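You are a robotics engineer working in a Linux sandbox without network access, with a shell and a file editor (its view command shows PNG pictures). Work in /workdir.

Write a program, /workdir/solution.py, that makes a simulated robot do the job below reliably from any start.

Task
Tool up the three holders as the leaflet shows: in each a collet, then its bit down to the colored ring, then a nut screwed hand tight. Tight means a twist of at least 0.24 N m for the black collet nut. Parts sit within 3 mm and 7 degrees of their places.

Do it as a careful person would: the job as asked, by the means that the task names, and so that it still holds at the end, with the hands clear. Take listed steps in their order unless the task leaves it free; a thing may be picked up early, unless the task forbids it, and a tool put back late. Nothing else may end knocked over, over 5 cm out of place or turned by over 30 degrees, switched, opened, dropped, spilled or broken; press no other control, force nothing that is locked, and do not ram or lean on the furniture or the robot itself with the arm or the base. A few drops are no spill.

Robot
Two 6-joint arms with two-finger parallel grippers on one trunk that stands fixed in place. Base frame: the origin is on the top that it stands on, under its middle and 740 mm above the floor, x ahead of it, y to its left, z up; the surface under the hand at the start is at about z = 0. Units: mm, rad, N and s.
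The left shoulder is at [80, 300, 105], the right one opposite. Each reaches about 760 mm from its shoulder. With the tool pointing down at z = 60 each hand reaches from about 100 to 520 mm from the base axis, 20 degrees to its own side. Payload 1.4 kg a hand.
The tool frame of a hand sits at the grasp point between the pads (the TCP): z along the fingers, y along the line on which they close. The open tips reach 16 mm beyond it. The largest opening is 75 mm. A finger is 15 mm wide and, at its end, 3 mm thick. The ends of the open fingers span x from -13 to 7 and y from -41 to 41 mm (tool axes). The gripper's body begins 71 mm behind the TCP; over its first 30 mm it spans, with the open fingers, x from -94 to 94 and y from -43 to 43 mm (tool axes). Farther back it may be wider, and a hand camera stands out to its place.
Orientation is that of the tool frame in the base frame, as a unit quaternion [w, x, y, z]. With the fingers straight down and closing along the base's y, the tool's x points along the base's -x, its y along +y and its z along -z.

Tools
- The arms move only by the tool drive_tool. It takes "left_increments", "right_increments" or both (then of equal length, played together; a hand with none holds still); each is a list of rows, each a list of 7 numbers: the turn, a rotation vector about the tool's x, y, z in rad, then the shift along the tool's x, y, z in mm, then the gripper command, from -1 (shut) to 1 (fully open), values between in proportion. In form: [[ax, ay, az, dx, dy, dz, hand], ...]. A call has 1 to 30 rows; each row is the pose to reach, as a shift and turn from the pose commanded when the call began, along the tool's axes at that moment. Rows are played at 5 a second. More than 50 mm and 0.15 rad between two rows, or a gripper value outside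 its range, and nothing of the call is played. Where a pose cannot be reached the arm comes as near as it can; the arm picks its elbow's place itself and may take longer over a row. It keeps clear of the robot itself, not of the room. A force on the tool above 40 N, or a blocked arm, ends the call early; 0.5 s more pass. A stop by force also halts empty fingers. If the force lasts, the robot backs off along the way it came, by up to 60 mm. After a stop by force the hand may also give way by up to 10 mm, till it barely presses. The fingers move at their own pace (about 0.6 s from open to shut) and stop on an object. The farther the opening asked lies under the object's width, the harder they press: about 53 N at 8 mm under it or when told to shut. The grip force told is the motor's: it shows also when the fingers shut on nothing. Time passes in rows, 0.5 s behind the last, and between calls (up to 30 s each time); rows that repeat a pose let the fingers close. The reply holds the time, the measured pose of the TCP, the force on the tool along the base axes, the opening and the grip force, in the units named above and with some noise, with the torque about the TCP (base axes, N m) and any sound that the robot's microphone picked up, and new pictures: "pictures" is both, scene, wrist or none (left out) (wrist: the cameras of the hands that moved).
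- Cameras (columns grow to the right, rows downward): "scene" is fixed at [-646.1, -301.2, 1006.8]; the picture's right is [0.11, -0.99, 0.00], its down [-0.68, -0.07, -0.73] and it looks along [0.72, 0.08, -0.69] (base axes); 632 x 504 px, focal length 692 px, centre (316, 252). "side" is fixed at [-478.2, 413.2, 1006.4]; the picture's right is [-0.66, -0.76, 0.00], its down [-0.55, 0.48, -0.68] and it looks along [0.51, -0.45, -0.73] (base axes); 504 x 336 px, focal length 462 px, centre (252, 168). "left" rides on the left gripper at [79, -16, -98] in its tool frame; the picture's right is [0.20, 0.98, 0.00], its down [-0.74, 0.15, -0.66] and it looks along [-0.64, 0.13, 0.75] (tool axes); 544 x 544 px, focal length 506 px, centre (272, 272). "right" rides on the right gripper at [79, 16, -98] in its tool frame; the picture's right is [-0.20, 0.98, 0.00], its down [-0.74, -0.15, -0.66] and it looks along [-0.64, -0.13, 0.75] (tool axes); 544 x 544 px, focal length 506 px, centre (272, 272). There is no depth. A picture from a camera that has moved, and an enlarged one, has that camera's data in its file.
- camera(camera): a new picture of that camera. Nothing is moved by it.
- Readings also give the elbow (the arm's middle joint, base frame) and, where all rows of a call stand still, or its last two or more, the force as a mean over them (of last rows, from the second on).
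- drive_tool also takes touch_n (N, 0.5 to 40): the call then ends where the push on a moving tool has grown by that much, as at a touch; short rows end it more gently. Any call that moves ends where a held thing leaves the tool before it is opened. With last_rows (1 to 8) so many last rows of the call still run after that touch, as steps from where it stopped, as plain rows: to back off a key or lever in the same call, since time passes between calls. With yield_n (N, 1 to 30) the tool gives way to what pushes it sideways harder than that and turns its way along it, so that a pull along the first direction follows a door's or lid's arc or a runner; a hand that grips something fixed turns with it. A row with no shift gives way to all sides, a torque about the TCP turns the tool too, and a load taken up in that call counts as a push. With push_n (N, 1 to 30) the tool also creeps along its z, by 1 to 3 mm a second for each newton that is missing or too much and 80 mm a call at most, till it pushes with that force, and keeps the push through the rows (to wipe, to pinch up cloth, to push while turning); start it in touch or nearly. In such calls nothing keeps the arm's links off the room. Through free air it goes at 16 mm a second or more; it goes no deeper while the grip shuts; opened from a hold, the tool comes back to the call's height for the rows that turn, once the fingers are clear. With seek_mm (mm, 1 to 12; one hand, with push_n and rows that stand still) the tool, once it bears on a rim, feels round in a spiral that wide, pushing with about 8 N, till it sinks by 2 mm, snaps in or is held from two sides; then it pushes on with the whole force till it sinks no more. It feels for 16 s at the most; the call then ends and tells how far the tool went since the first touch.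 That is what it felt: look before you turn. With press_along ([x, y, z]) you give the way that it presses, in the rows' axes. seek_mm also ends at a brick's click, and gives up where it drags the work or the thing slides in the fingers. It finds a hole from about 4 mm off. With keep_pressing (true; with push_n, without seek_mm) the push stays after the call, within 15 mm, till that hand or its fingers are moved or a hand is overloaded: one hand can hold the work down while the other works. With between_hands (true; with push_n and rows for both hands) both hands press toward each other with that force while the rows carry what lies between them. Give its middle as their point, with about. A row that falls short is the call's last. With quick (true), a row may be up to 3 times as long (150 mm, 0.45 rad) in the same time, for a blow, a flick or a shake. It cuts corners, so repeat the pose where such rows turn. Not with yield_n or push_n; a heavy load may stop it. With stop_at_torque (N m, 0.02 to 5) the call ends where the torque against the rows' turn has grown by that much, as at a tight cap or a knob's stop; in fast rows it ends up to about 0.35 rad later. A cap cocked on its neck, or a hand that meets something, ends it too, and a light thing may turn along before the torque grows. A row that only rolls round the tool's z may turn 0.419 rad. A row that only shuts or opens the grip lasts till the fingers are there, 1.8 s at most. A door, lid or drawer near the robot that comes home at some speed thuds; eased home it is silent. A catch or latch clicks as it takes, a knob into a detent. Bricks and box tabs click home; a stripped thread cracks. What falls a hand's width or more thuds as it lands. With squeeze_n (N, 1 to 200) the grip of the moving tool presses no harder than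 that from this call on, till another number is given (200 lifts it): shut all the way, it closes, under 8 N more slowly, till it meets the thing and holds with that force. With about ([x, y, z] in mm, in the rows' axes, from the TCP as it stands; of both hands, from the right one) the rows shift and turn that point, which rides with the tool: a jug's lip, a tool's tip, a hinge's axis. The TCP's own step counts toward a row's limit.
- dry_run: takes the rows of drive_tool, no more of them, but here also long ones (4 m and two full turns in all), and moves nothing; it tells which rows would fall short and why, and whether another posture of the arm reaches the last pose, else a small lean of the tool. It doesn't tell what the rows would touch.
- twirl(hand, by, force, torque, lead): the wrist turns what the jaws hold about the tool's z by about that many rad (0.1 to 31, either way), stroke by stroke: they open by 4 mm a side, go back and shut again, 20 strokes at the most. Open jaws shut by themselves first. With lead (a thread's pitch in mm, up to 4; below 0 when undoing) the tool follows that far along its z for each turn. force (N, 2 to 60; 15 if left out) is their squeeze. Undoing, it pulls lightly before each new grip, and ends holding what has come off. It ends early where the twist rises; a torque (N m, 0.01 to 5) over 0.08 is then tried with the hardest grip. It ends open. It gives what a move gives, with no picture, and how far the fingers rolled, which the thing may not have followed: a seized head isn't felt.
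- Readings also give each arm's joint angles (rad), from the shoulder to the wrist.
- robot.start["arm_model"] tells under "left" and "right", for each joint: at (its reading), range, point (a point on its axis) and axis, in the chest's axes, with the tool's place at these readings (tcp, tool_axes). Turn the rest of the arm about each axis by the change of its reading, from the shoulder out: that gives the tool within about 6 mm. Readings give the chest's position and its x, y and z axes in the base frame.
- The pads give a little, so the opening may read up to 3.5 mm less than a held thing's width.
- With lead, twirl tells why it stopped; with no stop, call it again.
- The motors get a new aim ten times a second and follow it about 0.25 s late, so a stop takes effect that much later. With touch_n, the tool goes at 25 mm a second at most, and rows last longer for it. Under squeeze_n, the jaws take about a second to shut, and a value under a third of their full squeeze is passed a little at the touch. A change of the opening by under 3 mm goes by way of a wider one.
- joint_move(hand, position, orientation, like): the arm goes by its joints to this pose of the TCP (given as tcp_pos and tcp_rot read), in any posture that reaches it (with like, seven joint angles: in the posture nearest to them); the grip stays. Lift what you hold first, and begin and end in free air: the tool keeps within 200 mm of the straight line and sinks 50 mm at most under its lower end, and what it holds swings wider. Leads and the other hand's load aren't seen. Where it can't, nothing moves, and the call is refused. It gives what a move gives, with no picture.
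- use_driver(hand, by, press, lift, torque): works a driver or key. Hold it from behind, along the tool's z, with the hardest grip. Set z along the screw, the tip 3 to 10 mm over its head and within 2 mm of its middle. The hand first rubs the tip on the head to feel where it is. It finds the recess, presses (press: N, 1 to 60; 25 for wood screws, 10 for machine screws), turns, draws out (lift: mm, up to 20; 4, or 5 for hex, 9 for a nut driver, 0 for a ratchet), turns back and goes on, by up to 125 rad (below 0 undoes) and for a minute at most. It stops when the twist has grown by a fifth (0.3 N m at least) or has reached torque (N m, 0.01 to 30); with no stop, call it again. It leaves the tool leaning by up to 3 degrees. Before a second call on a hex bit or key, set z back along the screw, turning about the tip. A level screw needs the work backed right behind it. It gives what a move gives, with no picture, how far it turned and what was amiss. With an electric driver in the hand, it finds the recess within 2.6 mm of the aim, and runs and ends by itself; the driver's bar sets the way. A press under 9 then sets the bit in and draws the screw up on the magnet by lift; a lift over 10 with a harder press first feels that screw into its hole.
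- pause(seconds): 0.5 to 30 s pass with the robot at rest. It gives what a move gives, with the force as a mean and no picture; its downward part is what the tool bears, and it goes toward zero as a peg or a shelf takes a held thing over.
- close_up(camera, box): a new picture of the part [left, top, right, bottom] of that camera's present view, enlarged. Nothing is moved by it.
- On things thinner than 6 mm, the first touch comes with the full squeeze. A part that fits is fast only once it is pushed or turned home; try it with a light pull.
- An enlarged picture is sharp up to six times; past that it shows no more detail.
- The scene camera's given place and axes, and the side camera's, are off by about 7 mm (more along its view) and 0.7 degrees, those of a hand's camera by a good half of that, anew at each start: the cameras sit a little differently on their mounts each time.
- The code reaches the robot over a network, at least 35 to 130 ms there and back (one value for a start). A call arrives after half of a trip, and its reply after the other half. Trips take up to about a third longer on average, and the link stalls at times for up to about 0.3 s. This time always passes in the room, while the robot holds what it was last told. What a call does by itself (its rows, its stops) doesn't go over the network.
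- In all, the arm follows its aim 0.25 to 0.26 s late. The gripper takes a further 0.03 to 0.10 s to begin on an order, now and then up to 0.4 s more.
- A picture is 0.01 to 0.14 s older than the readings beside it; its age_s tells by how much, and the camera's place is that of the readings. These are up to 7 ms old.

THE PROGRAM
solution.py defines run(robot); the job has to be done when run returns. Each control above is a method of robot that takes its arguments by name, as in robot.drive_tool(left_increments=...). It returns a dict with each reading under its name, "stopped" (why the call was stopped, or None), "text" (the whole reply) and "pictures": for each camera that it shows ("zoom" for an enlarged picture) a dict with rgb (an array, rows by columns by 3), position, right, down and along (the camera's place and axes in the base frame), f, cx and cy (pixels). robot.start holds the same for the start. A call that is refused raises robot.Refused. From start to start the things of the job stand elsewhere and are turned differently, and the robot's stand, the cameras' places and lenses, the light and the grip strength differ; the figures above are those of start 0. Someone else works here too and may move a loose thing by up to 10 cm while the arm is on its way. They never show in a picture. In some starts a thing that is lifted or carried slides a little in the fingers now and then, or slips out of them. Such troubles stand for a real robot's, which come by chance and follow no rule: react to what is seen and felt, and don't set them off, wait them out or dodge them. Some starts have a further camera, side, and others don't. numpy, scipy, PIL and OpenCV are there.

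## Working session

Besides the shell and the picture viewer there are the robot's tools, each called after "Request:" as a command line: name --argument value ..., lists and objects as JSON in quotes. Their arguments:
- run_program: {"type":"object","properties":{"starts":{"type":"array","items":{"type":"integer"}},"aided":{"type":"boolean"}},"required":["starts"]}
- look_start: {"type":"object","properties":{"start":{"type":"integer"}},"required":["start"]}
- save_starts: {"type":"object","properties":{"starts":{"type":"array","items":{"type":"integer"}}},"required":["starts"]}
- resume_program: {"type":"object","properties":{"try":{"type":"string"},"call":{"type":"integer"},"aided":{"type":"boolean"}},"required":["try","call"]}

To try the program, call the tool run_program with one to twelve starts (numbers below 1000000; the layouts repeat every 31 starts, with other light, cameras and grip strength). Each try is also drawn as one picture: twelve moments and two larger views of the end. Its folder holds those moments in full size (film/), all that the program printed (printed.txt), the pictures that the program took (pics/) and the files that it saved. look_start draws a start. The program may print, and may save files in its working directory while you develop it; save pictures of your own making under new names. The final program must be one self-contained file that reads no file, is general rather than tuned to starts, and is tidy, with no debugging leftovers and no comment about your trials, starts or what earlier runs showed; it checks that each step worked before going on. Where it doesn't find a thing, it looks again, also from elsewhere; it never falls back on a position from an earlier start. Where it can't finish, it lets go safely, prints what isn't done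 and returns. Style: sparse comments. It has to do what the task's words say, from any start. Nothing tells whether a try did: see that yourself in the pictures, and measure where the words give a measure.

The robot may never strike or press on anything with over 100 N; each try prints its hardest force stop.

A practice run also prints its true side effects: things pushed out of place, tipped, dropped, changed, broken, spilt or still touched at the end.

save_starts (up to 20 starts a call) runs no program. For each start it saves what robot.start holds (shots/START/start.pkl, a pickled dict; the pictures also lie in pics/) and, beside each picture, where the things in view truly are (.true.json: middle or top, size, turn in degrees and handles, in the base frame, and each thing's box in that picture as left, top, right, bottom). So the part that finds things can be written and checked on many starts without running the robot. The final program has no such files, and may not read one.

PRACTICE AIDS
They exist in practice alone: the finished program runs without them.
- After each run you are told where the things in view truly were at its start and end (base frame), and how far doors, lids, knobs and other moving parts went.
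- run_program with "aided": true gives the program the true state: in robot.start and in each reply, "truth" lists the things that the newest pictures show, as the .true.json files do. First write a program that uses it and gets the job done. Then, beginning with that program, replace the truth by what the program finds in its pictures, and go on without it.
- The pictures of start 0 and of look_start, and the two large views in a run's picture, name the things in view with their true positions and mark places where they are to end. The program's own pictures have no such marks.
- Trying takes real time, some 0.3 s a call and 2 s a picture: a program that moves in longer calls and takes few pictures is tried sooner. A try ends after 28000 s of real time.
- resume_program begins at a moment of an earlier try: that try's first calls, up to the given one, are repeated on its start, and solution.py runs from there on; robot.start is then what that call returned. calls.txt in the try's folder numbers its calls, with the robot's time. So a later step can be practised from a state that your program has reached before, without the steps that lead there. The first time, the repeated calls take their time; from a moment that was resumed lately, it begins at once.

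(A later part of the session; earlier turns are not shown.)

```bash
cd /workdir && cat src/f_bench.py src/g_plan.py
```

```text
# ---------------------------------------------------------------- finding the things

def face_marks(T, length, width, margin, drop):
    """Points in a face that lies in the x-y plane of T, and pairs of points beside it, the second one lower."""
    x, y = np.linspace(-1, 1, 10) * (length / 2 - 4), np.linspace(-1, 1, 5) * (width / 2 - 4)
    inside = [(a, b, 0) for a in x for b in y]
    beside = [(a, s * (width / 2 + margin), 0) for a in x for s in (-1, 1)]
    beside += [(s * (length / 2 + margin), b, 0) for b in y for s in (-1, 1)]
    return np.vstack([apply(T, inside), apply(T, beside), apply(T, beside) - UP * drop])


CARD_MARKS = face_marks(Card.FACE @ pose((0, 0, 148), rx(math.pi / 2)), 420, 297, 9, 0)
RACK_MARKS = face_marks(pose(UP * 29.5), 250, 80, 10, 29.5)
STAND_MARKS = face_marks(pose(UP * 25), 147, 29, 8, 25)


def hunt(sight, marks, paleness, count):
    """The likeliest places (x, y, yaw) of a face that is paler than what is beside it."""
    picture, into = sight.pictures[0], inv(sight.T)
    pale = np.clip(sight.colours @ np.float32(paleness[:3]) + paleness[3], 0, 1) - 0.5
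    pale = np.pad(cv2.GaussianBlur(pale, (0, 0), 1) * sight.open, 1)

    def merit(places):
        c, s = np.cos(places[:, 2:]), np.sin(places[:, 2:])
        x, y, z = marks.T
        X = np.stack([places[:, :1] + c * x - s * y, places[:, 1:2] + s * x + c * y, z + 0 * c], -1)
        uv = np.clip(picture.pixel(apply(into, X)) + 1, 0, picture.size + 1).astype(int)
        v = pale[uv[..., 1], uv[..., 0]]
        return v[:, :50].mean(1) - np.minimum(v[:, 50:80], v[:, 80:]).mean(1) - ~on_bench(places)

    start = sight.ground(RNG.random((60000, 2)) * picture.size * 1.3 - picture.size * 0.15, marks[:50, 2].mean())
    places = np.c_[start[:, :2], RNG.uniform(-math.pi, math.pi, len(start))][on_bench(start)][:20000]
    if len(places) < 500:
        return []
    places = places[np.argsort(-np.concatenate([merit(part) for part in np.array_split(places, 10)]))[:400]]
    merits = merit(places)
    for size in np.geomspace(25, 1.5, 45):
        trial = places + RNG.normal(size=places.shape) * size * (1, 1, 0.008)
        new = merit(trial)
        places, merits = np.where((new > merits)[:, None], trial, places), np.maximum(new, merits)
    found = []
    for i in np.argsort(-merits):
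        if merits[i] > 0.2 and all(norm(places[i, :2] - place[:2]) > 25 for place in found):
            found.append(places[i])
    return found[:count]


def hues(colours):
    """How blue, green and red each pixel is; above 1 is clearly so."""
    red, blue = colours[..., 0] - colours[..., 1], colours[..., 2] - colours[..., 1]
    return np.stack([(blue - 0.5 * np.maximum(red, 0)) / 0.18, np.minimum(-red / 0.1, -blue / 0.3), red / 0.55], -1)


def colour_at(sight, X, but):
    """The share of each colour among the points X, or None if too few of them show."""
    seen = sight.sees(X, but)
    if seen.mean() < 0.4:
        return None
    u, v = sight.pixel(X[seen]).astype(int).T
    return (hues(sight.colours[v, u]) > 1).mean(0)


def assign(shares):
    """Colours for three places from their shares, if at least two of them are clear."""
    order = max(itertools.permutations(range(3)), key=lambda order: shares[range(3), order].sum())
    return [COLOURS[i] for i in order] if (shares[range(3), order] > 0.06).sum() >= 2 else None


def blobs(sight, mask, height, areas):
    """Where the patches of a mask lie whose area in square mm is within the given range."""
    _, _, stats, centres = cv2.connectedComponentsWithStats(np.uint8(mask & sight.open))
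    X = sight.ground(centres[1:] + 0.5, height)
    scale = norm(X - sight.T[:3, 3], axis=1) / sight.pictures[0].f
    area, extent = stats[1:, 4] * scale ** 2, stats[1:, 2:4].max(1) * scale
    return X[(area > areas[0]) & (area < areas[1]) & (extent < 80) & on_bench(X)]


def gaps(X, spheres):
    """How far each point is from the nearest of the spheres."""
    squares = (X ** 2).sum(-1)[..., None] - 2 * X @ spheres[:, :3].T + (spheres[:, :3] ** 2).sum(1)
    return (np.sqrt(abs(squares)) - spheres[:, 3]).min(-1)


CELLS = np.array([(x, y, 12) for x in range(-105, 900, 30) for y in range(-900, 520, 30)
                  if math.hypot(x - 60, abs(y) - 300) < 780], float)


class Bench:
    """The robot's picture of its table: what stands where, and how much room is left."""

    def __init__(self, robot):
        self.robot, self.estimate = robot, Estimate()
        self.things, self.loose, self.fallen, self.unrest = [], [], set(), 0
        self.leaflet = self.rack = self.stand = self.order = None
        self.patches, self.depth = np.zeros((3, 3)), math.inf
        self.fitted = {x: [] for x in HOLDER_X}
        self.unseen, self.bare = np.ones(len(CELLS)), np.zeros(len(CELLS), bool)
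        self.arms = [Arm(self, 'right'), Arm(self, 'left')]
        self.cameras = [Camera(self, name) for name in ('scene', 'side') if name in robot.start['pictures']]

    @property
    def floor(self):
        """The height that the arms keep on their way."""
        return 35 if self.leaflet else 290

    def hides(self, X, eye, but=None):
        out = np.zeros(len(X), bool)
        if len(X):
            middle = X.mean(0)
            line, size = np.linspace(middle, middle + unit(eye - middle) * 400, 40), norm(X - middle, axis=1).max() + 8
            for thing in self.things:
                into = inv(thing.T)
                near = [body for body in thing.bodies if body.distance(apply(into, line)).min() < size]
                if near and thing is not but:
                    out |= hidden(near, apply(into, X), apply(into, eye), min(400, norm(eye - middle)))
        return out

    def stack(self, x):
        """The bodies of a holder and of what is in it."""
        return [RACK[1 + HOLDER_X.index(x)]] + [part.body for part in self.fitted[x]]

    def top(self, x):
        return max(body.at[2] + body.section[:, 1].max() for body in self.stack(x))

    def clearance(self, arm, Q, opening, spare=(), floor=0, close=False):
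        """The least room round the arm at each of Q, sparing some bodies.

        For close work the load and the other arm do not count, and the fingers may skim the table and spared blocks."""
        X, radii = arm.spheres(Q, opening)
        if close and arm.held:
            X, radii = X[:, :-5], radii[:-5]
        flat, room = X[..., 2] - floor - radii, X[..., 0] + 230 - radii
        if self.rack:
            room = np.minimum(room, self.depth - apply(inv(self.rack.T), X)[..., 1] - radii)
        for thing in self.things:
            Y, blur = apply(inv(thing.T), X), (0 if arm in thing.seen_by or close else 10) + 5 * (thing is self.leaflet)
            for body in thing.bodies:
                if body not in spare:
                    room = np.minimum(room, body.distance(Y) - radii - blur)
                elif isinstance(body, Block):
                    flat = np.minimum(flat, body.distance(Y) - radii)
        if close:
            fingers = flat[:, LINK_COUNT:LINK_COUNT + FINGER_COUNT]
            fingers += 25 * (fingers > -1.5)
        room = np.minimum.reduce([room, flat, gaps(X, MAST) - radii - 4]).min(1)
        return np.minimum(room, self.elbow_room(arm, Q, opening, close) * (2 if close else 1))

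    def elbow_room(self, arm, Q, opening, close):
        """The room between the arm and the rest of the robot, which goes by its readings when it keeps clear of itself."""
        X, radii = arm.spheres(Q, opening, as_read=True)
        room = gaps(X, np.vstack([MAST, arm.other.pedestal if close else arm.other.outline()]))
        ends, hand = X[:, 8:], X[:, LINK_COUNT:]
        room[:, 8:] = np.minimum.reduce([room[:, 8:], from_cylinder(ends - arm.foot, 50, -20, 130)]
                                        + [PLINTH.distance(ends - each.foot + (7, 0, 0)) for each in self.arms])
        upper_arm = (norm(hand[:, :, None] - X[:, None, :3], axis=-1) - radii[:3]).min(2)
        room[:, LINK_COUNT:] = np.minimum(room[:, LINK_COUNT:], upper_arm)
        return (room - radii)[:, :-5 if arm.held else None].min(1) - 11 - arm.wary

    def vacant(self, X, margin, but=None):
        """Which points are that far from all things."""
        return np.all([body.distance(apply(inv(thing.T), X)) > margin
                       for thing in self.things if thing is not but for body in thing.bodies], axis=0)

    def add(self, sight, fit, bodies, rest=np.eye(4)):
        T = sight.T @ fit.T @ inv(rest)
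        thing = Thing(self.estimate, bodies, (*T[:2, 3], math.atan2(T[1, 0], T[0, 0])), rest)
        sight.accept(thing, fit)
        self.things.append(thing)
        return thing

    def candidates(self, sight, bodies, marks, paleness, count):
        """Fits of a big thing at its likeliest places, with the sights that they were made in."""
        for x, y, yaw in hunt(sight, marks, paleness, count):
            T, near = pose((x, y, 0), rz(yaw)), sight
            X = apply(T, marks)
            if sight.sees(X[:50]).mean() < 0.25:
                continue
            if np.ptp(sight.pixel(X), axis=0).max() < 190 and marks is not CARD_MARKS:
                near = sight.closer(np.vstack([X, X + UP * 50]))
            yield near, near.fit_near(bodies, T, marks[:50].mean(0), (7, 7, 6, 0.02, 0.02, 0.04))

    def seek_leaflet(self, sight):
        fits = [fit for _, fit in self.candidates(sight, [Card()], CARD_MARKS, (1.8, 0, 0, -0.55), 4) if fit.count > 120]
        fit = max(fits, key=lambda fit: fit.score * fit.count ** 0.5, default=None)
        if fit and fit.score > 0.55:
            self.leaflet = self.add(sight, fit, fit.bodies)

    def seek_rack(self, sight):
        for near, fit in self.candidates(sight, RACK, RACK_MARKS, (7, 0, -5.5, -0.5), 2):
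            if fit.score > 0.52 and fit.count > 600:
                self.rack = self.add(near, fit, RACK)
                if apply(inv(self.rack.T), self.arms[0].foot)[1] > 0:
                    self.estimate.x[self.estimate.slots[self.rack][2]] += math.pi
                # What lies behind the leaflet is not known, so the arms go no farther back than they are.
                spheres = np.vstack([arm.outline() for arm in self.arms])
                self.depth = max(425, (apply(inv(self.rack.T), spheres[:, :3])[:, 1] + spheres[:, 3]).max() + 25)
                return

    def seek_stand(self, sight):
        for near, fit in self.candidates(sight, STAND, STAND_MARKS, (2.8, 0, 0, -0.55), 3):
            T = near.T @ fit.T
            shares = []
            for x in SLOT_X:
                centre = apply(T, (x, 0, RING_IN_STAND))
                front = unit((near.T[:3, 3] - centre) * (1, 1, 0)) * 6
                X = np.array([centre + rz(a) @ front + UP * z for a in (-0.8, -0.4, 0, 0.4, 0.8) for z in (2, 4, 6)])
                share = colour_at(near, X, None)
                shares.append(np.zeros(3) if share is None else share / 5)
            order = assign(np.array(shares))
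            if order and fit.score > 0.5:
                self.stand = self.add(near, fit, STAND)
                self.loose += [Part(BITS[colour]).put(self.stand, (x, 0, RING_IN_STAND)) for colour, x in zip(order, SLOT_X)]
                return

    def read_patches(self, sight):
        """Reads which colour the rack's label gives each holder."""
        T = self.rack.T
        eye = apply(inv(T), sight.T[:3, 3])
        if abs(eye[1]) - 40 > 0.15 * norm(eye):
            for i, x in enumerate(HOLDER_X):
                X = apply(T, [(x + dx, 40.5 * np.sign(eye[1]), z) for dx in range(-34, 35, 2) for z in (11, 15, 19)])
                share = colour_at(sight, X, self.rack)
                self.patches[i] = np.maximum(self.patches[i], 0 if share is None else share)
            self.order = assign(self.patches)

    def count(self, kind):
        parts = self.loose + [arm.held for arm in self.arms if arm.held] + sum(self.fitted.values(), [])
        return sum(part.kind is kind for part in parts)

    def suspect(self, X):
        """Has the next search begin round a place."""
        self.unseen = np.maximum(self.unseen, 0.1 + 3 * np.exp(-(norm((CELLS - X)[:, :2], axis=1) / 130) ** 2))

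    def take(self, part):
        support = part.support
        self.loose.remove(part)
        part.lift()
        if not support.bodies:
            self.things.remove(support)

    def forget(self, part):
        self.suspect(part.p)
        self.take(part)

    def seek_parts(self, sight):
        """Adds the loose parts that this sight shows and that were not known."""
        colours = sight.colours
        red, blue = colours[..., 0] - colours[..., 1], colours[..., 2] - colours[..., 1]
        dark = cv2.morphologyEx(np.uint8(colours[..., 1] < -0.7), cv2.MORPH_OPEN, np.ones((3, 3))) > 0
        marks = [(COLLET, (blue < -0.36) & (red > 0.05) & (red < 0.55), 15, (70, 900)), (NUT, dark, 11, (350, 2200))]
        marks += [(kind, hues(colours)[..., i] > 1, 8, (25, 220)) for i, kind in enumerate(BITS.values()) if kind in self.fallen]
        for kind, mask, height, areas in marks:
            for X in blobs(sight, mask, height, areas)[:12]:
                known = any(part.kind is kind and norm(part.p - X) < 0.7 * kind.width + 8 for part in self.loose)
                wanted = self.count(kind) < kind.number or sight.owner in self.arms and kind.number > 1
                if wanted and not known and not sight.covered(X[None])[0]:
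                    self.examine(sight, kind, X)

    def examine(self, sight, kind, X):
        """Adds a part of the given kind if one is at X, in the way of resting that fits best."""
        part, size = Part(kind), sight.pictures[0].f * kind.width / norm(X - sight.T[:3, 3])
        if size < 32 and self.count(kind) >= kind.number:
            return None
        guesses = [] if kind.foot else [(standing(kind), 0, 0.015, 0.001)]
        if kind in self.fallen:
            guesses += [] if kind.foot else [(upturned(kind), 0, 0.015, 0.001)]
            guesses += [(lying(kind), yaw, 0.04, 0.15) for yaw in np.arange(12) * math.pi / 6]
        near = sight.closer([X], np.clip(size * 50 / kind.width, 42, 200)) if kind in self.fallen or size < 32 else sight
        fits = []
        for rest, yaw, lean, spin in guesses:
            T = pose(R=rz(yaw)) @ rest
            T = shifted(T, (X - apply(T, part.middle)) * (1, 1, 0))
            fits.append((near.fit_near([part.shape], T, part.middle, (4, 4, 4, lean, lean, spin)), rest))
        fit, rest = max(fits, key=lambda pair: pair[0].score * min(pair[0].count, 200) ** 0.3)
        if not (fit.score > 0.6 and fit.count > 70 or fit.score > 0.48 and fit.count > 140 and rest[2, 2] > 0.9):
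            return None
        X = apply(near.T @ fit.T, part.middle)
        twins = [other for other in self.loose if other.kind is kind and norm(other.p - X) < 140]
        for other in sorted(twins, key=lambda other: norm(other.p - X)):
            if norm(other.p - X) < kind.width or self.count(kind) >= kind.number and sight.owner not in other.support.seen_by:
                self.take(other)
        self.loose.append(part.put(self.add(near, fit, [], rest)))
        return part

    def seek(self, sight):
        """Takes in all that a sight shows."""
        if not self.leaflet:
            self.seek_leaflet(sight)
        if not self.rack:
            self.seek_rack(sight)
        if not self.stand:
            self.seek_stand(sight)
        if self.rack and not self.order and sight.owner in self.rack.seen_by:
            self.read_patches(sight)
        self.seek_parts(sight)
        seen = sight.sees(CELLS)
        detail = sight.pictures[0].f / norm(CELLS[seen] - sight.T[:3, 3], axis=1)
        self.unseen[seen] *= 1 - np.minimum(0.6 * detail, 0.85)
        u, v = sight.pixel(CELLS[seen] * (1, 1, 0)).astype(int).clip(0, sight.pictures[0].size - 1).T
        self.bare[seen] = abs(sight.colours[v, u, 2] - sight.colours[v, u, 0]) < 0.2

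    def review(self, sight):
        """Refits the known things that a sight shows well, the big ones first, and then seeks the others."""
        for thing, marks in ((self.rack, RACK_MARKS), (self.stand, STAND_MARKS), (self.leaflet, CARD_MARKS)):
            if thing and sight.sees(apply(thing.T, marks[:50]), thing).mean() > 0.4:
                sight.find(thing, marks[:50].mean(0), 0.5)
        for part in list(self.loose):
            near = sight.owner in self.arms and norm(part.p - sight.T[:3, 3]) < 450
            if near and part.support not in (self.stand, self.rack) and sight.sees(part.p, part.support, 25)[0]:
                sight.find(part.support, part.middle)
        self.seek(sight)


# ---------------------------------------------------------------- planning

STRIDE = np.array([400, 450, 380, 240, 170, 90])
# Angles between the fingers and a part's axis; the later ones serve for parts that have fallen over.
TILTS = np.radians([0, 8, 16, 24, 31, 37, 42, 47, 51, -12, -25, 58, 66, 74, 90, 110, 132, 145, -70, -90, -110, -132])
YAWS = np.radians(np.arange(-180, 180, 12))
Stance = namedtuple('Stance', 'cost arm tilt yaw opening')


def travel(a, b):
    """Roughly how far the hand goes between two joint positions."""
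    return norm((a - b) * STRIDE, axis=-1)


def route(arm, goal, opening):
    """Corners of a free way through the air, grown from both ends; near them it may be as tight as they are."""
    room = partial(arm.bench.clearance, arm, opening=opening, floor=arm.bench.floor)
    start, ends = arm.q, room([arm.q, goal]) - 2

    def stretch(a, b):
        Q = np.linspace(a, b, 2 + int(travel(a, b) / 14))
        needed = np.minimum(margin, np.minimum(ends[0] + 0.1 * travel(Q, start), ends[1] + 0.1 * travel(Q, goal)))
        free = np.logical_and.accumulate(room(Q) >= needed)
        return b if free.all() else Q[max(free.sum() - 2, 0)]

    def shortened(way):
        dense = [q for a, b in zip(way, way[1:]) for q in np.linspace(a, b, 2 + int(travel(a, b) / 80))[1:]]
        way = way[:1]
        while dense:
            i = next((i for i in range(len(dense) - 1, 0, -1) if not travel(stretch(way[-1], dense[i]), dense[i])), 0)
            way, dense = way + [dense[i]], dense[i + 1:]
        return way

    trees = [[start]], [[goal]]
    for attempt in range(900):
        margin = np.interp(attempt, (100, 600), (25, 8))
        target = start + RNG.choice([0, RNG.random(), 1]) * (goal - start)
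        target += RNG.normal(size=6) * RNG.uniform(0, 0.6 + attempt / 300) * (0.5, 0.5, 0.45, 0.4, 0.2, 0.5)
        target = np.clip(target, LOW + (0.1, 0.1, 0.55, 0.1, 0.55, 0.1), HIGH - (0.1, 0.1, 0.1, 0.1, 0.55, 0.1))
        for tree in trees[::1 - 2 * (attempt % 2)]:
            way = tree[travel(np.array([way[-1] for way in tree]), target).argmin()]
            target = stretch(way[-1], target) if attempt else stretch(way[-1], goal)
            tree.append(way + [target])
        if not travel(trees[0][-1][-1], trees[1][-1][-1]):
            return shortened(shortened(trees[1][-1] + trees[0][-1][::-1])[::-1])
    raise Trouble('no free way for the arm')


def grasp(kind, T, yaw, tilt):
    """The tool's pose for gripping a part that has pose T."""
    R = T[:3, :3] @ downward(yaw, tilt)
    sink = max(3, 5 * math.cos(tilt) + max(6.8 * math.sin(tilt), -4.4 * math.sin(tilt)))
    G = pose(apply(T, UP * (kind.low + sink)) - R @ PAD, R)
    return shifted(G, UP * max(0, 1 - apply(G, FINGERTIPS)[:, 2].min()))


def away(T):
    """The direction in which the hand comes and goes."""
    return unit(UP - T[:3, 2])


def lift(kind, T):
    """How far a part has to go straight up to come free."""
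    return UP * (62 if T[2, 3] > 50 else 14 - kind.foot)


def stances(arm, poses, openings, spare):
    """The cost of working through each list of poses, by how much room and joint travel is left."""
    costs, rows = np.full(len(poses), math.inf), {}
    for i, group in enumerate(poses):
        Q = list(itertools.takewhile(lambda q: q is not None, (arm.joints(T, 0.08) for T in group)))
        if len(Q) == len(group) and abs(np.diff(Q, axis=0)).max() < 0.9:
            rows[i] = Q
    if rows:
        Q = np.array(list(rows.values()))
        room = [arm.bench.clearance(arm, Q.reshape(-1, 6), opening, spare, close=True) for opening in openings]
        room = np.min(room, axis=0).reshape(len(Q), -1).min(1)
        strain = 0.12 * Q[:, 0, 5] ** 2 + 0.8 * (Q[:, 0, 4] - 1.57) ** 2 + 4 * np.maximum(0.9 - Q[..., 2].min(1), 0) ** 2
        costs[list(rows)] = np.where(room > 0.5 - min(arm.bench.unrest, 2.5), strain + 0.018 * np.maximum(17 - room, 0) ** 2, math.inf)
    return costs


def best_stance(arm, tilt, options, width, opening, spare):
    """The best of some yaws, each given with the poses that the tool has to take."""
    if not options:
        return Stance(math.inf, arm, tilt, 0, opening)
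    lean = np.arcsin([-poses[0][2, 0] for poses in options.values()])
    costs = stances(arm, list(options.values()), (width, opening), spare) + (lean - 0.14) ** 2 + arm.handicap
    costs += arm.bench.unrest * RNG.random(len(costs))
    return Stance(costs.min(), arm, tilt, list(options)[costs.argmin()], opening)


def table_stance(arm, tilt, kind, T, spare=()):
    """How best to pick up or set down a part that has pose T; where room is short, the fingers open less."""
    grasps = {yaw: grasp(kind, T, yaw, tilt) for yaw in (YAWS if abs(T[2, 2]) > 0.7 else (0, math.pi))}
    options = {yaw: [G, shifted(G, lift(kind, T)), shifted(G, 70 * away(G))] for yaw, G in grasps.items() if G[2, 2] < -0.6}
    wide = best_stance(arm, tilt, options, kind.width, min(kind.width * 2.6, 62), spare)
    if wide.cost < 1.5:
        return wide
    narrow = best_stance(arm, tilt, options, kind.width, kind.width + 14, spare)
    return narrow._replace(cost=narrow.cost + 1) if narrow.cost + 1 < wide.cost else wide


def holder_stance(arm, tilt, kind, x):
    """How best to put a part into a holder."""
    bench = arm.bench
    seat = apply(bench.rack.T, (x, 0, kind.seat))
    rise = UP * (bench.top(x) - kind.foot + 10 - kind.seat)
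    grasps = {yaw: grasp(kind, pose(seat), yaw, tilt) for yaw in YAWS if -0.5 < tilt < 1.4}
    options = {yaw: [G, shifted(G, 45 * away(G)), shifted(G, rise)] + [about(seat, rz(-0.5)) @ G] * (kind is NUT)
               for yaw, G in grasps.items()}
    return best_stance(arm, tilt, options, kind.width, kind.width + 14, bench.stack(x))


def stroke_range(arm, x):
    """How well the hand can turn a nut at best, with which tilt, and through which falling run of yaws."""
    bench = arm.bench
    seat, best = apply(bench.rack.T, (x, 0, NUT_TIGHT)), (0, 0, [])
    yaws = math.atan2(*(seat - arm.foot)[1::-1]) + np.arange(1.68, -1.7, -0.12)
    for tilt in TILTS[:9]:
        poses = [grasp(NUT, pose(seat), yaw, tilt) for yaw in yaws]
        costs = stances(arm, [[shifted(G, -3 * UP), shifted(G, 8 * UP), shifted(G, 45 * away(G))] for G in poses],
                        (35, 54), bench.stack(x))
        for good, run in itertools.groupby(zip(costs, yaws), lambda pair: pair[0] < 2.2):
            run = [yaw for _, yaw in run]
            merit = len(run) / (1 + 2 * tilt ** 2)
            if good and len(run) > 2 and merit > best[0]:
                best = merit, tilt, run
    return best


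def drag_stances(arm, part):
    """Ways to draw a far part nearer: cost, arm, opening, and the poses before, at and after the pull.

    The very fingertips pinch it, rolled to keep the camera off the table; farther out they can only press on its top."""
    way, width, top = (part.p - arm.foot) * (1, 1, 0), part.kind.width, part.p * (1, 1, 2)
    out, ways = unit(way), {0: [], width + 14: []}
    for tilt, roll in itertools.product(np.radians(np.arange(46, 70, 1.5)), (0, 0.2, -0.2, 0.4, -0.4, 1.57, -1.57)):
        R = downward(math.atan2(out[1], out[0]), tilt) @ rz(roll)
        if abs(roll) > 1:
            ways[0].append((8 + 3 * tilt, pose(top + UP * 3 + out * 0.3 * width - R @ (0, 0, 16), R), -0.9 * width * out))
            continue
        for over, bend, length in itertools.product((5, 1), (0, 0.5, -0.5), (norm(way) - 610, 45)):
            G = pose(top - UP * (4 + width * abs(R[2, 1]) / 2) + out * over - R @ FINGERTIPS[0], R)
            ways[width + 14].append((abs(bend) - 0.2 * over - length / 50, G, -rz(bend) @ out * max(length, 45) + 4 * UP))
    for opening, options in ways.items():
        options = [(extra, [shifted(G, 25 * UP - 50 * out), G, shifted(G, pull)]) for extra, G, pull in options
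                   if arm.bench.vacant(part.p + np.linspace(0.3, 1, 6)[:, None] * pull, 26, part.support).all()]
        costs = stances(arm, [poses for _, poses in options], (opening,), [part.body])
        yield from ((cost + extra + arm.handicap, arm, opening, poses) for cost, (extra, poses) in zip(costs, options))


def postures(arm, count):
    """Random joint positions with the hand pointing more or less down."""
    Q = RNG.uniform((-1.3, -0.9, 0.7, -0.6, 1.3, -1.7), (2.2, 0.8, 2.5, 0.9, 1.85, 1.7), (count, 6))
    Q[:, 3] = math.pi - Q[:, 1] - Q[:, 2] - Q[:, 3]
    return Q[((Q > LOW + 0.12) & (Q < HIGH - 0.12)).all(1)]


def viewpoints(arm, X, worth):
    """Joint positions, best first, from which the hand's camera shows most of the points X."""
    Q = postures(arm, 2500)
    Q = Q[arm.bench.clearance(arm, Q, 75, floor=arm.bench.floor + 35) > 28][:700]
    eyes = arm.frames(Q)[-1] @ arm.eye
    Y = (X - eyes[:, None, :3, 3]) @ eyes[:, :3, :3]
    shown = arm.lens.shows(Y, 30)
    shown[shown] = ~behind_fingers(apply(arm.eye, Y[shown]), arm.eye[:3, 3], 75)
    gain = shown * worth * np.clip((560 - norm(Y, axis=2)) / 280, 0, 1) / (1 + travel(Q, arm.q)[:, None] / 2500)
    best = np.argsort(-gain.sum(1))[:12]
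    for i in best:
        gain[i, shown[i]] *= ~arm.bench.hides(X[shown[i]], eyes[i, :3, 3])
    return sorted(((gain[i].sum(), arm, Q[i]) for i in best), key=lambda view: -view[0])[:3]


def resting_place(arm, shunned):
    """Joint positions with the hand drawn in, away from the work and from some spheres."""
    Q = np.array([(heading, -0.6, 2.05, 1.4, 1.57, 0) for heading in np.arange(-1.5, 0.1, 0.3)])
    X, radii = arm.spheres(Q, arm.opening)
    apart = (gaps(X, shunned) - radii).min(1)
    return Q[(np.minimum(arm.bench.clearance(arm, Q, arm.opening), 12) + np.minimum(apart, 150) / 6 - abs(Q[:, 0] + 0.6)).argmax()]
```

```bash
cd /workdir && sed -n 1,290p src/h_job.py
```

```text
# ---------------------------------------------------------------- the job

def done(stop):
    if stop:
        raise Trouble(stop)


class Job(Bench):

    def __init__(self, robot):
        super().__init__(robot)
        self.tight, self.busy = set(), self.arms[0]

    # ---- getting about and looking

    def move(self, arm, goal, opening=None, look=True):
        """Takes an arm through the air to joint positions; the fingers open as it starts, but close only at its end."""
        opening = arm.opening if opening is None else opening
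        wide = max(arm.opening, opening)
        corners = route(arm, goal, max(wide, arm.gap))
        way = [q for a, b in zip(corners, corners[1:]) for q in [*np.linspace(a, b, 2 + int(travel(a, b) / 32))[1:], b]]
        self.busy = arm
        done(arm.follow(way, opening=wide, look=look and wide == opening))
        if wide > opening:
            done(arm.grip(opening, look=look))

    def park(self, arm, shunned=MAST):
        place = resting_place(arm, shunned)
        if travel(arm.q, place) > 40:
            self.move(arm, place, look=False)
        arm.at_work = False

    def go(self, arm, goal, opening=None):
        """Like move, with the other arm out of the way first."""
        X, radii = arm.spheres(np.linspace(arm.q, goal, 12), 75)
        if arm.other.at_work or (gaps(X, arm.other.outline()[3:]) - radii).min() < 110:
            try:
                self.park(arm.other, np.c_[X[-1], radii])
            except Trouble:
                self.withdraw(arm.other)
        arm.at_work = True
        self.move(arm, goal, opening)

    def withdraw(self, arm):
        """Takes a hand out from among the things."""
        for _ in range(5):
            if self.clearance(arm, arm.q, arm.gap)[0] > 8:
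                break
            with suppress(Trouble):
                arm.glide(shifted(arm.tool, 20 * (UP if arm.held else away(arm.tool))), 5)

    def look_at(self, arms, X, worth):
        """Takes a hand to where its camera shows most of some points, and takes in what it shows."""
        views = [view for arm in arms for view in viewpoints(arm, X, worth * (1 if arm.side > 0 else 0.4))]
        for _, arm, q in sorted(views, key=lambda view: -view[0]):
            with suppress(Trouble):
                self.go(arm, q, 75)
                return self.review(arm.sight())

    def search(self, found, views=10):
        """Looks from one place after another until found() holds."""
        for view in range(views):
            if view % 3 == 1 and not found():
                for camera in self.cameras:
                    self.review(camera.sight())
            if found():
                break
            middle = self.rack.T[:3, 3] if self.rack else (350, 0, 0)
            worth = self.unseen * np.exp(-(norm(CELLS - middle, axis=1) / 420) ** 2)
            if self.leaflet:
                worth *= apply(inv(self.leaflet.T), CELLS)[:, 1] < 0
            likely = np.argsort(-worth)[:450]
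            self.look_at(self.arms if view > 3 else self.arms[:1], CELLS[likely], worth[likely])
        return found()

    def acquaint(self, arm):
        """Shows an arm the rack, which tells how far off its readings are."""
        for view in range(4):
            if arm in self.rack.seen_by and (self.order or view == 3):
                return
            X = apply(self.rack.T, [(x + dx, y, z) for x in HOLDER_X for dx in (-25, 25) for y, z in ((-45, 15), (0, 85))])
            self.look_at([arm], X, RNG.uniform(0.5, 1, len(X)))
        if arm not in self.rack.seen_by:
            arm.handicap += 5
            raise Trouble('the hand does not see the rack')

    def locate(self, sight, part):
        """A part's pose as a sight shows it."""
        T = sight.find(part.support, part.body.at + part.middle)
        if T is None:
            if part.support not in (self.stand, self.rack):
                self.forget(part)
            self.seek(sight)
            raise Trouble(f'the {part.kind.name} is not where it was')
        return shifted(part.T, apply(T, part.body.at + part.middle) - part.p)

    def aim(self, sight, x):
        """The foot of a holder's axis, as a sight shows the holder and what is in it."""
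        height = min(self.top(x), 100)
        T = sight.find(self.rack, (x, 0, height - 10), 0.45)
        if T is None:
            raise Trouble('the rack does not show')
        fit = sight.fit_near(self.stack(x)[-2:], T, (x, 0, height), (0.7, 0.7, 0.7, 0.003, 0.003, 0.003), self.rack)
        return apply(sight.T @ fit.T if fit.score > 0.5 and fit.count > 60 else T, (x, 0, height)) - UP * height

    def measure(self, arm, x):
        """The height of the uppermost part in a holder, or None if it does not show."""
        part, sight = self.fitted[x][-1], arm.sight()
        sight.zoom(apply(self.rack.T, [(x, 0, 50), (x, 0, self.top(x) + 8)]), 70)
        pivot = part.body.at + UP * min(part.kind.top, 21 if part.kind.foot else 31)
        T = sight.find(self.rack, (x, 0, 60), 0.4)
        if T is None:
            return None
        into = np.kron(np.eye(2), inv(sight.T)[:3, :3])
        others = [body for body in self.rack.bodies if body is not part.body]

        def covered(Y):
            X = apply(sight.T, Y)
            return sight.covered(X, self.rack) | hidden(others, apply(inv(T), X), apply(inv(T), sight.T[:3, 3]))

        fit = sight.fit([part.body], inv(sight.T) @ T, pivot, into @ np.diag([0.4, 0.4, 4, 0.01, 0.01, 0.001]), covered)
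        return (apply(inv(T) @ sight.T @ fit.T, pivot) - pivot + part.body.at)[2] if fit.score > 0.45 else None

    def survey(self, arm, x, low, high):
        """Measures a part, again from other sides for as long as it does not show at the expected height."""
        heights = [self.measure(arm, x)]
        while len(heights) < 3 and not (heights[-1] and low < heights[-1] < high):
            X = apply(self.rack.T, [(x + dx, dy, z) for dx in (-30, 30) for dy in (-30, 30) for z in (40, 120)])
            self.look_at([arm], X, RNG.uniform(0.5, 1, len(X)))
            heights.append(self.measure(arm, x))
        print('heights', heights, low, high)
        return next((height for height in reversed(heights) if height), None)

    def confirm(self, arm, x):
        """Keeps a part on the books as fitted only if it shows at its place."""
        kind = self.fitted[x][-1].kind
        low, high = (NUT_TIGHT if kind is NUT else kind.seat) - 2, kind.seat + (3.5 if kind is NUT else 1.5)
        height = self.survey(arm, x, low, high)
        if height and low < height < high:
            return self.fitted[x][-1].put(self.rack, (x, 0, height if kind is NUT else kind.seat))
        part = self.fitted[x].pop()
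        self.loose.append(part.put(self.rack, (x, 0, height or kind.seat)))
        if not height or height < low:
            self.fallen.add(kind)
            self.forget(part)
        raise Trouble(f'the {kind.name} does not sit in its place')

    # ---- choosing what to do

    def spots(self, kind, rests, count):
        """Poses in which a part could rest at free places on the table."""
        X = CELLS[self.bare & (norm(CELLS - self.rack.T[:3, 3], axis=1) < 330)]
        X = X[(norm(X[:, None] - CELLS[~self.bare], axis=2).min(1) > 40) & self.vacant(X, 55)]
        return [pose(spot * (1, 1, 0), rz(RNG.uniform(0, 6.28))) @ rest(kind)
                for spot in RNG.permutation(X)[:count] for rest in rests]

    def plan(self, parts, x):
        """The best part to take to a holder, how to pick it up, and how and where to put it down."""
        kind, ways = parts[0].kind, list(itertools.product(self.arms, TILTS))
        into = [holder_stance(arm, tilt, kind, x) for arm, tilt in ways]
        outs = {part: [table_stance(arm, tilt, kind, part.T, part.column) for arm, tilt in ways] for part in parts}
        plans = [(a.cost + b.cost, part, a, b, None) for part in parts for a, b in zip(outs[part], into)]
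        if min(plan[0] for plan in plans) > 4 and any(out.cost < math.inf for part in parts for out in outs[part]):
            rests = [standing] * (not kind.foot) + [lying] * 3 * any(part.T[2, 2] < 0.9 or kind.foot for part in parts)
            for spot in self.spots(kind, rests, 16):
                there = [table_stance(arm, tilt, kind, spot) for arm, tilt in ways]
                onward = 3 + min(a.cost + b.cost for a, b in zip(there, into))
                plans += [(a.cost + b.cost + onward, part, a, b, spot) for part in parts for a, b in zip(outs[part], there)]
        return min(plans, key=lambda plan: plan[0])

    # ---- handling the parts

    def approach(self, arm, part, hover, opening):
        """Takes a hand over a part, and gives that part as it shows from there, with its pose."""
        self.acquaint(arm)
        self.go(arm, arm.reach(hover), opening)
        sight, kind, axis = arm.sight(), part.kind, part.T[:3, 2]
        self.seek_parts(sight)
        if kind in self.fallen and part in self.loose and part.support not in (self.stand, self.rack):
            part = self.examine(sight, kind, part.p) or part
        if part not in self.loose or part.T[:3, 2] @ axis < 0.9:
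            raise Trouble(f'the {kind.name} lies otherwise than it seemed to')
        return part, self.locate(sight, part)

    def pick(self, part, stance):
        arm, kind = stance.arm, part.kind
        hold = partial(grasp, kind, yaw=stance.yaw, tilt=stance.tilt)
        back = away(hold(part.T))
        part, T = self.approach(arm, part, shifted(hold(part.T), 70 * back), stance.opening)
        done(arm.glide(shifted(hold(T), 28 * back), look=True))
        T = self.locate(arm.sight(), part)
        G = hold(T)
        above = arm.frames(arm.raised(arm.reach(G), 12))[-1]
        for _ in range(2):
            done(arm.glide(above, 6))
            arm.settle(above, PAD, 1.5, 3, 6)
            done(arm.lower((arm.tool - G)[2, 3] - 1))
            if arm.settle(G, PAD, 1.5, 1.3, 6) or norm(apply(arm.tool - G, PAD)) < 3:
                break
        part.in_hand, part.tilt = inv(arm.tool) @ T, stance.tilt
        part.in_hand[1, 3] -= apply(part.in_hand, UP * (kind.low + 5))[1]
        done(arm.grip(0))
        if not -4.5 < arm.gap - kind.width < 2.5:
            part.failures += 1
            if part.support is not self.stand or part.failures > 1:
                self.fallen.add(kind)
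                self.forget(part)
            raise Trouble(f'the fingers missed the {kind.name}')
        self.take(part)
        arm.held, part.failures = part, 0
        done(arm.follow(arm.line(shifted(arm.tool, lift(kind, T)), 4), relax=False))
        done(arm.glide(shifted(G, 70 * back)))

    def drag(self, parts):
        """Draws a part that no grip reaches nearer to an arm."""
        ways = [(*way, part) for arm in self.arms for part in parts for way in drag_stances(arm, part) if way[0] < math.inf]
        if not ways:
            raise Trouble(f'the {parts[0].kind.name} is out of reach')
        cost, arm, opening, poses, part = min(ways, key=lambda way: way[0])
        print('DRAG', cost, part.p, opening, norm((part.p - arm.foot)[:2]), np.degrees(np.arccos(-poses[0][2, 2])), poses[0][2, 1])
        planned = part.p
        part, T = self.approach(arm, part, poses[0], opening)
        hover, start, end = (shifted(G, apply(T, part.middle) - planned) for G in poses)
        above = arm.frames(arm.raised(arm.reach(start), 11))[-1]
        done(arm.glide(above, 6))
        arm.settle(above, PAD, 2, 3, 6)
        done(arm.lower((arm.tool - start)[2, 3] + (0 if opening else 8)))
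        self.forget(part)
        if opening:
            arm.settle(start, PAD, 2, 1.3, 5)
            done(arm.grip(0))
            print('   pinched', arm.tool[:3, 3] - start[:3, 3], arm.force, arm.gap)
            done(arm.glide(end, 6))
            done(arm.grip(opening))
        else:
            done(arm.follow([arm.raised(q, -50) for q in arm.line(end, 4, start)]))
        print('   dragged', arm.tool[:3, 3] - end[:3, 3], arm.force)
        done(arm.glide(shifted(end, hover[:3, 3] - start[:3, 3] + 10 * UP), 6, look=True))
        self.review(arm.sight())

    def carrying(self, stance, T):
        """The tool's pose at which the held part has the origin and the axis of pose T."""
        R, in_hand = T[:3, :3] @ downward(stance.yaw, stance.tilt), stance.arm.held.in_hand
        R = between(R @ in_hand[:3, 2], T[:3, 2]) @ R
        return pose(T[:3, 3] - R @ in_hand[:3, 3], R)

    def release(self, arm, support, at=(0, 0, 0)):
        part, arm.held = arm.held, None
        part.put(support, at)
        done(arm.grip(part.kind.width + 14))
        done(arm.glide(shifted(arm.tool, 45 * away(arm.tool)), 8, look=True))

    def set_down(self, stance, T):
        arm, part = stance.arm, stance.arm.held
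        G = self.carrying(stance, T)
        self.go(arm, arm.reach(shifted(G, 45 * away(G))))
        arm.inspect(arm.sight())
        G = shifted(self.carrying(stance, T), 10 * UP)
        done(arm.glide(G, 8))
        arm.settle(G, PAD, 3, 2, 4)
        done(arm.lower((arm.tool - G)[2, 3] + 14))
        support = Thing(self.estimate, [], (*T[:2, 3], 0), pose(UP * T[2, 3], T[:3, :3]), 4)
        self.things.append(support)
        self.loose.append(part)
        self.release(arm, support)
        if part.kind.foot:
            self.fallen.add(part.kind)
        self.locate(arm.sight(), part)

    def put_aside(self, arm):
        """Sets the held part down wherever there is room."""
        part = arm.held
        options = [(table_stance(arm, part.tilt, part.kind, T), T) for T in self.spots(part.kind, (standing, lying), 25)]
        stance, T = min(options, key=lambda option: option[0].cost, default=(None, None))
        if not stance or stance.cost == math.inf:
            raise Trouble(f'there is no room for the {part.kind.name}')
        self.set_down(stance, T)

    def insert(self, stance, x):
        """Lowers the held part into a holder, and gives the foot of that holder's axis."""
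        arm, kind, top = stance.arm, stance.arm.held.kind, self.top(x)
        foot = apply(self.rack.T, (x, 0, 0))
        # The heights at which an edge of the part has to find its way past another.
        gates = [top - kind.lead] + [COLLET.seat + COLLET.top] * (kind is NUT)

        def at(height):
            return self.carrying(stance, pose(foot + UP * height))
```

```bash
cd /workdir && sed -n 290,530p src/h_job.py; cat dev/dbg.py; ls runs | tail -30
```

```text
        def lead():
            return apply(arm.held.in_hand, UP * kind.lead)

        def offset():
            return apply(arm.tool, lead()) - foot - UP * kind.lead

        def line_up(height):
            if abs(offset()[2] - height) > 3:
                done(arm.glide(at(height), 4))
            arm.settle(at(height), lead(), kind.play)

        def passes(gate):
            if offset()[2] > gate - 3:
                line_up(gate + 2.5)
            for _ in range(2):
                if offset()[2] > gate - 3:
                    done(arm.lower(offset()[2] - gate + 4.5, 0.018))
                    print('      gate', gate, offset(), arm.force)
            return offset()[2] < gate - 3

        hovers = [at(top - kind.foot + extra) for extra in (20, 15, 10, 7)]
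        self.go(arm, arm.reach(next((T for T in hovers if arm.joints(T) is not None), hovers[-1])))
        misses = 0
        for _ in range(10):
            sight = arm.sight()
            sight.zoom([foot + UP * 62, apply(arm.tool @ arm.held.in_hand, UP * kind.top) + UP * 8], 70)
            arm.inspect(sight)
            tips = apply(inv(arm.held.in_hand), FINGERTIPS)[:, 2].min()
            seat = kind.seat if kind is NUT else max(kind.seat, top - tips)
            if seat > kind.seat + 10:
                arm.held.failures += 3
                raise Trouble(f'the {kind.name} is held too low')
            foot = self.aim(sight, x)
            if norm(offset()[:2]) > 3 * kind.play or abs(offset()[2] - gates[0] - 3) > 3:
                line_up(gates[0] + 3)
                continue
            foot = foot + rz(2.4 * misses) @ (kind.play * max(misses - 1, 0) ** 0.5, 0, 0)
            if all(passes(gate) for gate in gates):
                if kind is NUT:
                    if offset()[2] > seat + 3:
                        line_up(min(offset()[2], seat + 5))
                    done(arm.lower(offset()[2] - seat + 3, 0.015))
                else:
                    done(arm.glide(at(seat - 3), 3))
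                print('      seat', seat, offset(), arm.force)
                if offset()[2] < seat + 3.5:
                    return foot
            misses += 1
            done(arm.glide(at(gates[0] + 4), 3))
        raise Trouble(f'the {kind.name} does not go in')

    def fit_in(self, stance, x):
        arm, part = stance.arm, stance.arm.held
        foot = self.insert(stance, x)
        if part.kind is NUT:
            self.stroke(arm, [self.carrying(stance, pose(foot + UP * (NUT.seat - 3), rz(-angle)))
                              for angle in np.arange(0.12, 1.3 if abs(stance.tilt) < 0.3 else 0.55, 0.12)])
        self.fitted[x].append(part)
        self.release(arm, self.rack, (x, 0, part.kind.seat))
        self.confirm(arm, x)

    def stroke(self, arm, poses):
        """Turns the gripped nut through some poses; gives the angle turned, and whether the nut is tight."""
        start, twists = arm.tool, []
        way = list(itertools.takewhile(lambda q: q is not None, (arm.joints(T, 0.02) for T in poses)))
        stop = arm.follow(way or [arm.q], relax=False, stop_at_torque=0.4)
        print('   stroke', len(way), 'M', arm.moment, 'F', arm.force, stop)
        if stop and 'torque' in stop:
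            here, axis = arm.tool, apply(arm.tool, PAD)
            for lead in np.arange(0.08, 0.6, 0.06):
                q = arm.joints(about(axis, rz(-lead)) @ here, 0.01)
                if q is None or twists and (twists[-1] > 0.8 or sum(twist > 0.65 for twist in twists) > 2):
                    break
                done(arm.play([q] * 3))
                twists.append(arm.moment[2])
                print('   push', lead, rotvec(arm.tool[:3, :3] @ here[:3, :3].T)[2], arm.moment, arm.force)
        else:
            done(stop)
        angle = wrap(-rotvec(arm.tool[:3, :3] @ start[:3, :3].T)[2] - 2) + 2
        return angle, max(twists, default=0) > 0.8 or sum(twist > 0.65 for twist in twists) > 2

    def screw(self, x):
        """Turns a nut stroke by stroke till it is tight."""
        ranges = {hand: stroke_range(hand, x) for hand in self.arms}
        arm = max(self.arms, key=lambda hand: ranges[hand][0] * (2 if hand is self.busy else 1))
        merit, tilt, yaws = ranges[arm]
        if not merit:
            raise Trouble('there is no room to turn the nut')
        self.acquaint(arm)
        nut, foot, turned = self.fitted[x][-1], apply(self.rack.T, (x, 0, 0)), 0

        def at(yaw, sunk=0.):
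            height = max(NUT_TIGHT, nut.body.at[2] - PITCH * turned / math.tau)
            return grasp(NUT, pose(foot + UP * (height - sunk)), yaw, tilt)

        self.go(arm, arm.reach(shifted(at(yaws[0]), 35 * away(at(yaws[0])))), 54)
        foot = self.aim(arm.sight(), x)
        done(arm.glide(at(yaws[0]), 6))
        while True:
            arm.settle(at(yaws[0]), PAD, 2, 2.5, 4)
            done(arm.grip(0))
            if not -4.5 < arm.gap - NUT.width < 2.5:
                raise Trouble('the fingers missed the nut')
            angle, tight = self.stroke(arm, [at(yaw, 2) for yaw in yaws[1:]])
            turned += max(angle, 0.2)
            done(arm.grip(54))
            if tight or turned > 6 * math.tau:
                break
            back = (arm.joints(at(yaw), -0.02) for yaw in yaws[::-1] if yaw >= yaws[0] - max(angle, 0) - 0.01)
            done(arm.follow([q for q in back if q is not None] or [arm.q]))
        print('turns', turned / 6.28)
        done(arm.glide(shifted(arm.tool, 45 * away(arm.tool)), 8, look=True))
        nut.put(self.rack, (x, 0, NUT_TIGHT))
        height = self.survey(arm, x, NUT_TIGHT - 2, NUT_TIGHT + 1.5)
        if height and height > NUT_TIGHT + 1.5:
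            nut.put(self.rack, (x, 0, height))
            raise Trouble('the nut has not gone down')
        if not tight:
            raise Trouble('the nut does not come tight')
        self.tight.add(x)

    # ---- the whole

    def advance(self, kind, x):
        """One step towards having a part fast in a holder."""
        if len(self.fitted[x]) == 3:
            return self.screw(x)
        if self.busy.held:
            self.busy.held.failures += 1
            into = holder_stance(self.busy, self.busy.held.tilt, kind, x)
            hopeless = into.cost == math.inf or self.busy.held.failures > 2
            return self.put_aside(self.busy) if hopeless else self.fit_in(into, x)

        def at_hand():
            return [part for part in self.loose if part.kind is kind]

        self.search(lambda: self.count(kind) >= kind.number, 4)
        if not self.search(at_hand, 6):
            self.fallen.add(kind)
            self.unseen[:] = 1
            if not self.search(at_hand, 6):
                raise Trouble(f'no {kind.name} is to be found')
        cost, part, out, into, spot = self.plan(at_hand(), x)
        if cost == math.inf:
            X = np.vstack([part.p + RNG.normal(size=(30, 3)) * (25, 25, 0) for part in at_hand()])
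            self.look_at(self.arms, X, np.ones(len(X)))
            if not at_hand():
                return None
            cost, part, out, into, spot = self.plan(at_hand(), x)
        print('PLAN', kind.name, x, cost, part.p, out[1].name, np.degrees([out.tilt, out.yaw, into.yaw]), spot)
        if cost == math.inf:
            return self.drag(at_hand())
        self.pick(part, out)
        return self.fit_in(into, x) if spot is None else self.set_down(into, spot)

    def recover(self, x):
        """Frees the hand after trouble, and looks where a part that it lost has gone."""
        arm = self.busy
        with suppress(Trouble):
            arm.grip(0 if arm.held else min(max(arm.gap + 16, arm.opening), 75))
        lost, where = arm.held if arm.gap < 1.5 else None, arm.tool[:3, 3]
        if lost:
            arm.held = None
            self.fallen.add(lost.kind)
            self.suspect(where)
        self.withdraw(arm)
        if lost:
            arm.grip(75, look=True)
            self.review(arm.sight())
            if self.count(lost.kind) < lost.kind.number and norm((where - apply(self.rack.T, (x, 0, 0)))[:2]) < 45:
                self.fitted[x].append(lost.put(self.rack, (x, 0, lost.kind.seat)))
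                self.confirm(arm, x)

    def complete(self, kind, x, finished):
        self.unrest = 0
        for _ in range(24):
            try:
                self.advance(kind, x)
            except Trouble as trouble:
                print('TROUBLE', trouble)
                self.unrest += 0.4
                with suppress(Trouble):
                    self.recover(x)
            if finished() or self.unrest > 4.5:
                break
        self.let_go()

    def let_go(self):
        for _ in range(3):
            if self.busy.held:
                try:
                    self.put_aside(self.busy)
                except Trouble:
                    self.withdraw(self.busy)

    def take_stock(self):
        for camera in self.cameras:
            self.seek(camera.sight(self.robot.start['pictures'][camera.name]))
        for arm in self.arms:
            self.review(arm.sight())
        if not self.search(lambda: self.leaflet, 3):
            raise Trouble('the leaflet does not stand clear of the work')
        if not self.search(lambda: self.rack):
            raise Trouble('the rack is not to be found')
        self.acquaint(self.arms[0])
        if not self.search(lambda: self.stand):
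            raise Trouble('the bits are not to be found')
        tray = self.stand.T[:3, 3] - 100 * self.rack.T[:3, 1]
        self.things.append(Thing(self.estimate, [TRAY], (*tray[:2], self.estimate[self.rack][2])))
        self.search(lambda: self.count(COLLET) + self.count(NUT) >= 6, 5)
        print('ORDER', self.order, self.patches, [(part.kind.name, part.p) for part in self.loose])

    def work(self):
        self.take_stock()
        for stage in range(3):
            for x, colour in zip(HOLDER_X, self.order or COLOURS):
                if len(self.fitted[x]) == stage and not self.busy.held:
                    self.complete((COLLET, BITS[colour], NUT)[stage], x,
                                  lambda: x in self.tight if stage == 2 else len(self.fitted[x]) > stage)

    def finish(self):
        for arm in self.arms:
            if arm.at_work:
                with suppress(Trouble):
                    self.park(arm)
        for number, x in enumerate(HOLDER_X, 1):
            if x not in self.tight:
                lacking = ('its collet', 'its bit', 'its nut', 'the tightening of its nut')[len(self.fitted[x]):]
                print(f'Not done: holder {number} lacks', ', '.join(lacking))


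def run(robot):
    job = Job(robot)
    try:
        job.work()
    except Trouble as trouble:
        print('Not done:', trouble)
    job.finish()


# ================================================================ practice-only logging
import pickle, time as _time, traceback
np.set_printoptions(precision=2, suppress=True, linewidth=200)
LOG = []
_say = print
_file = open('log.txt', 'w')
def print(*a):
    _say(*a, file=_file, flush=True)
    if a and str(a[0]).startswith(('TROUBLE', 'Traceback', 'calls', 'Not done', 'Done', 'SAY')): _say(*[str(x)[-400:] for x in a])
NOTES = []


def overlay(pic, fits, label=''):
    im = (255 * (pic.rgb / 255.) ** .75).astype(np.uint8)
    for F in fits:
        uv, n, _ = F.project(pic, F.outline())
        if not len(uv): continue
        d, w = pic.nearest_edge(uv, n, 2)
        for p, g in zip(uv, (abs(d) < 1.2) & (w > .3)):
            cv2.circle(im, tuple(np.round((p - .5) * 16).astype(int)), 13, (0, 255, 0) if g else (255, 0, 255), -1, cv2.LINE_AA, 4)
    cv2.putText(im, label, (5, 30), 0, .5, (255, 255, 0)); return im


class Spy:
    def __init__(s, robot):
        s._r, s.start, s.Refused, s.n, s.t = robot, robot.start, robot.Refused, 0, 0.

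    def __getattr__(s, name):
        def call(**kw):
            s.n += 1
            try:
                r = getattr(s._r, name)(**kw)
            except s.Refused as e:
                print('  REFUSED', s.n, name, e); raise
            s.t = r.get('time', s.t)
            LOG.append((s.n, name, kw, {k: v for k, v in r.items() if k != 'pictures'}))
            extra = [l for l in r['text'].split('\n') if l and not l.startswith(('time', 'left_', 'right_', 'chest'))]
            if name not in ('dry_run', 'camera', 'close_up') and (r['stopped'] or any('picture' not in l.lower() and 'stops so far' not in l and 'joints allow' not in l and 'its own' not in l for l in extra)): print('  !!', s.n, name, r['stopped'] or [l for l in extra if 'joints allow' not in l])
            return r
        return call


_fit = Sight.fit
def _logged_fit(self, bodies, guess, pivot, spread, covered):
    F = _fit(self, bodies, guess, pivot, spread, covered)
    n = self.bench.robot.n; k = len(NOTES); NOTES.append(0)
    d = difference(F.T, guess, pivot)
    print(f'   fit#{k} call {n} nb={len(bodies)} score {F.score:.2f} n {F.count} moved', d[:3], np.degrees(d[3:]), '|u| %.1f' % norm(F.u))
    cv2.imwrite(f'fit{k:03d}_{n:03d}.jpg', np.hstack([overlay(p, [F], f'#{k} call {n} {F.score:.2f}') for p in self.pictures])[..., ::-1], [1, 85])
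    return F
Sight.fit = _logged_fit
_run = run
def run(robot):
    spy = Spy(robot)
    try:
        _run(spy)
    except Exception:
        print(traceback.format_exc())
    finally:
        print('calls', spy.n, 'time', spy.t)
        pickle.dump(LOG, open('log.pkl', 'wb'))

_depth = [0]
def _trace(cls, name):
    f = getattr(cls, name)
    def g(self, *a, **k):
        r = self.robot
        print('  ' * _depth[0] + f'> {name} call {r.n} t {r.t:.0f}'); _depth[0] += 1
        try: return f(self, *a, **k)
        finally: _depth[0] -= 1
    setattr(cls, name, g)
for _n in 'park look_at pick insert release set_down survey screw drag recover put_aside'.split(): _trace(Job, _n)
_settle = Arm.settle
def _logged_settle(self, goal, point, *a, **k):
    n = self.robot.n; m0 = apply(self.tool, point) - apply(goal, point); ok = _settle(self, goal, point, *a, **k)
    print('      settle', ok, self.robot.n - n, m0, '->', apply(self.tool, point) - apply(goal, point)); return ok
Arm.settle = _logged_settle
_glide = Arm.glide
def _logged_glide(self, goal, *a, **k):
    r = _glide(self, goal, *a, **k); print('      glide', self.robot.n, goal[:3, 3], 'err', self.tool[:3, 3] - goal[:3, 3], 'F', self.force, 'gap', self.gap); return r
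Arm.glide = _logged_glide
_inspect = Arm.inspect
def _logged_inspect(self, sight):
    _inspect(self, sight); H = self.held.in_hand; print('      in hand', apply(H, UP * (self.held.kind.low + 5)), 'axis', H[:3, 2])
Arm.inspect = _logged_inspect
_follow = Arm.follow
FOLLOWS = []
def _logged_follow(self, way, *a, **k):
    q0 = self.q; r = _follow(self, way, *a, **k); LOG.append((-1, 'follow', dict(q0=q0, way=np.array(way), q=self.q, k=k, F=self.force), {'stopped': r})); return r
Arm.follow = _logged_follow
017_start0
017_start11
017_start14
017_start16
017_start3
017_start6
017_start7
017_start8
018_start0
018_start12
018_start18
018_start25
018_start27
018_start29
018_start6
018_start8
019_start12
019_start27
019_start8
020_start12
020_start39
020_start8
021_start12
021_start8
022_start16
022_start18
022_start27
022_start29
022_start39
022_start43
```

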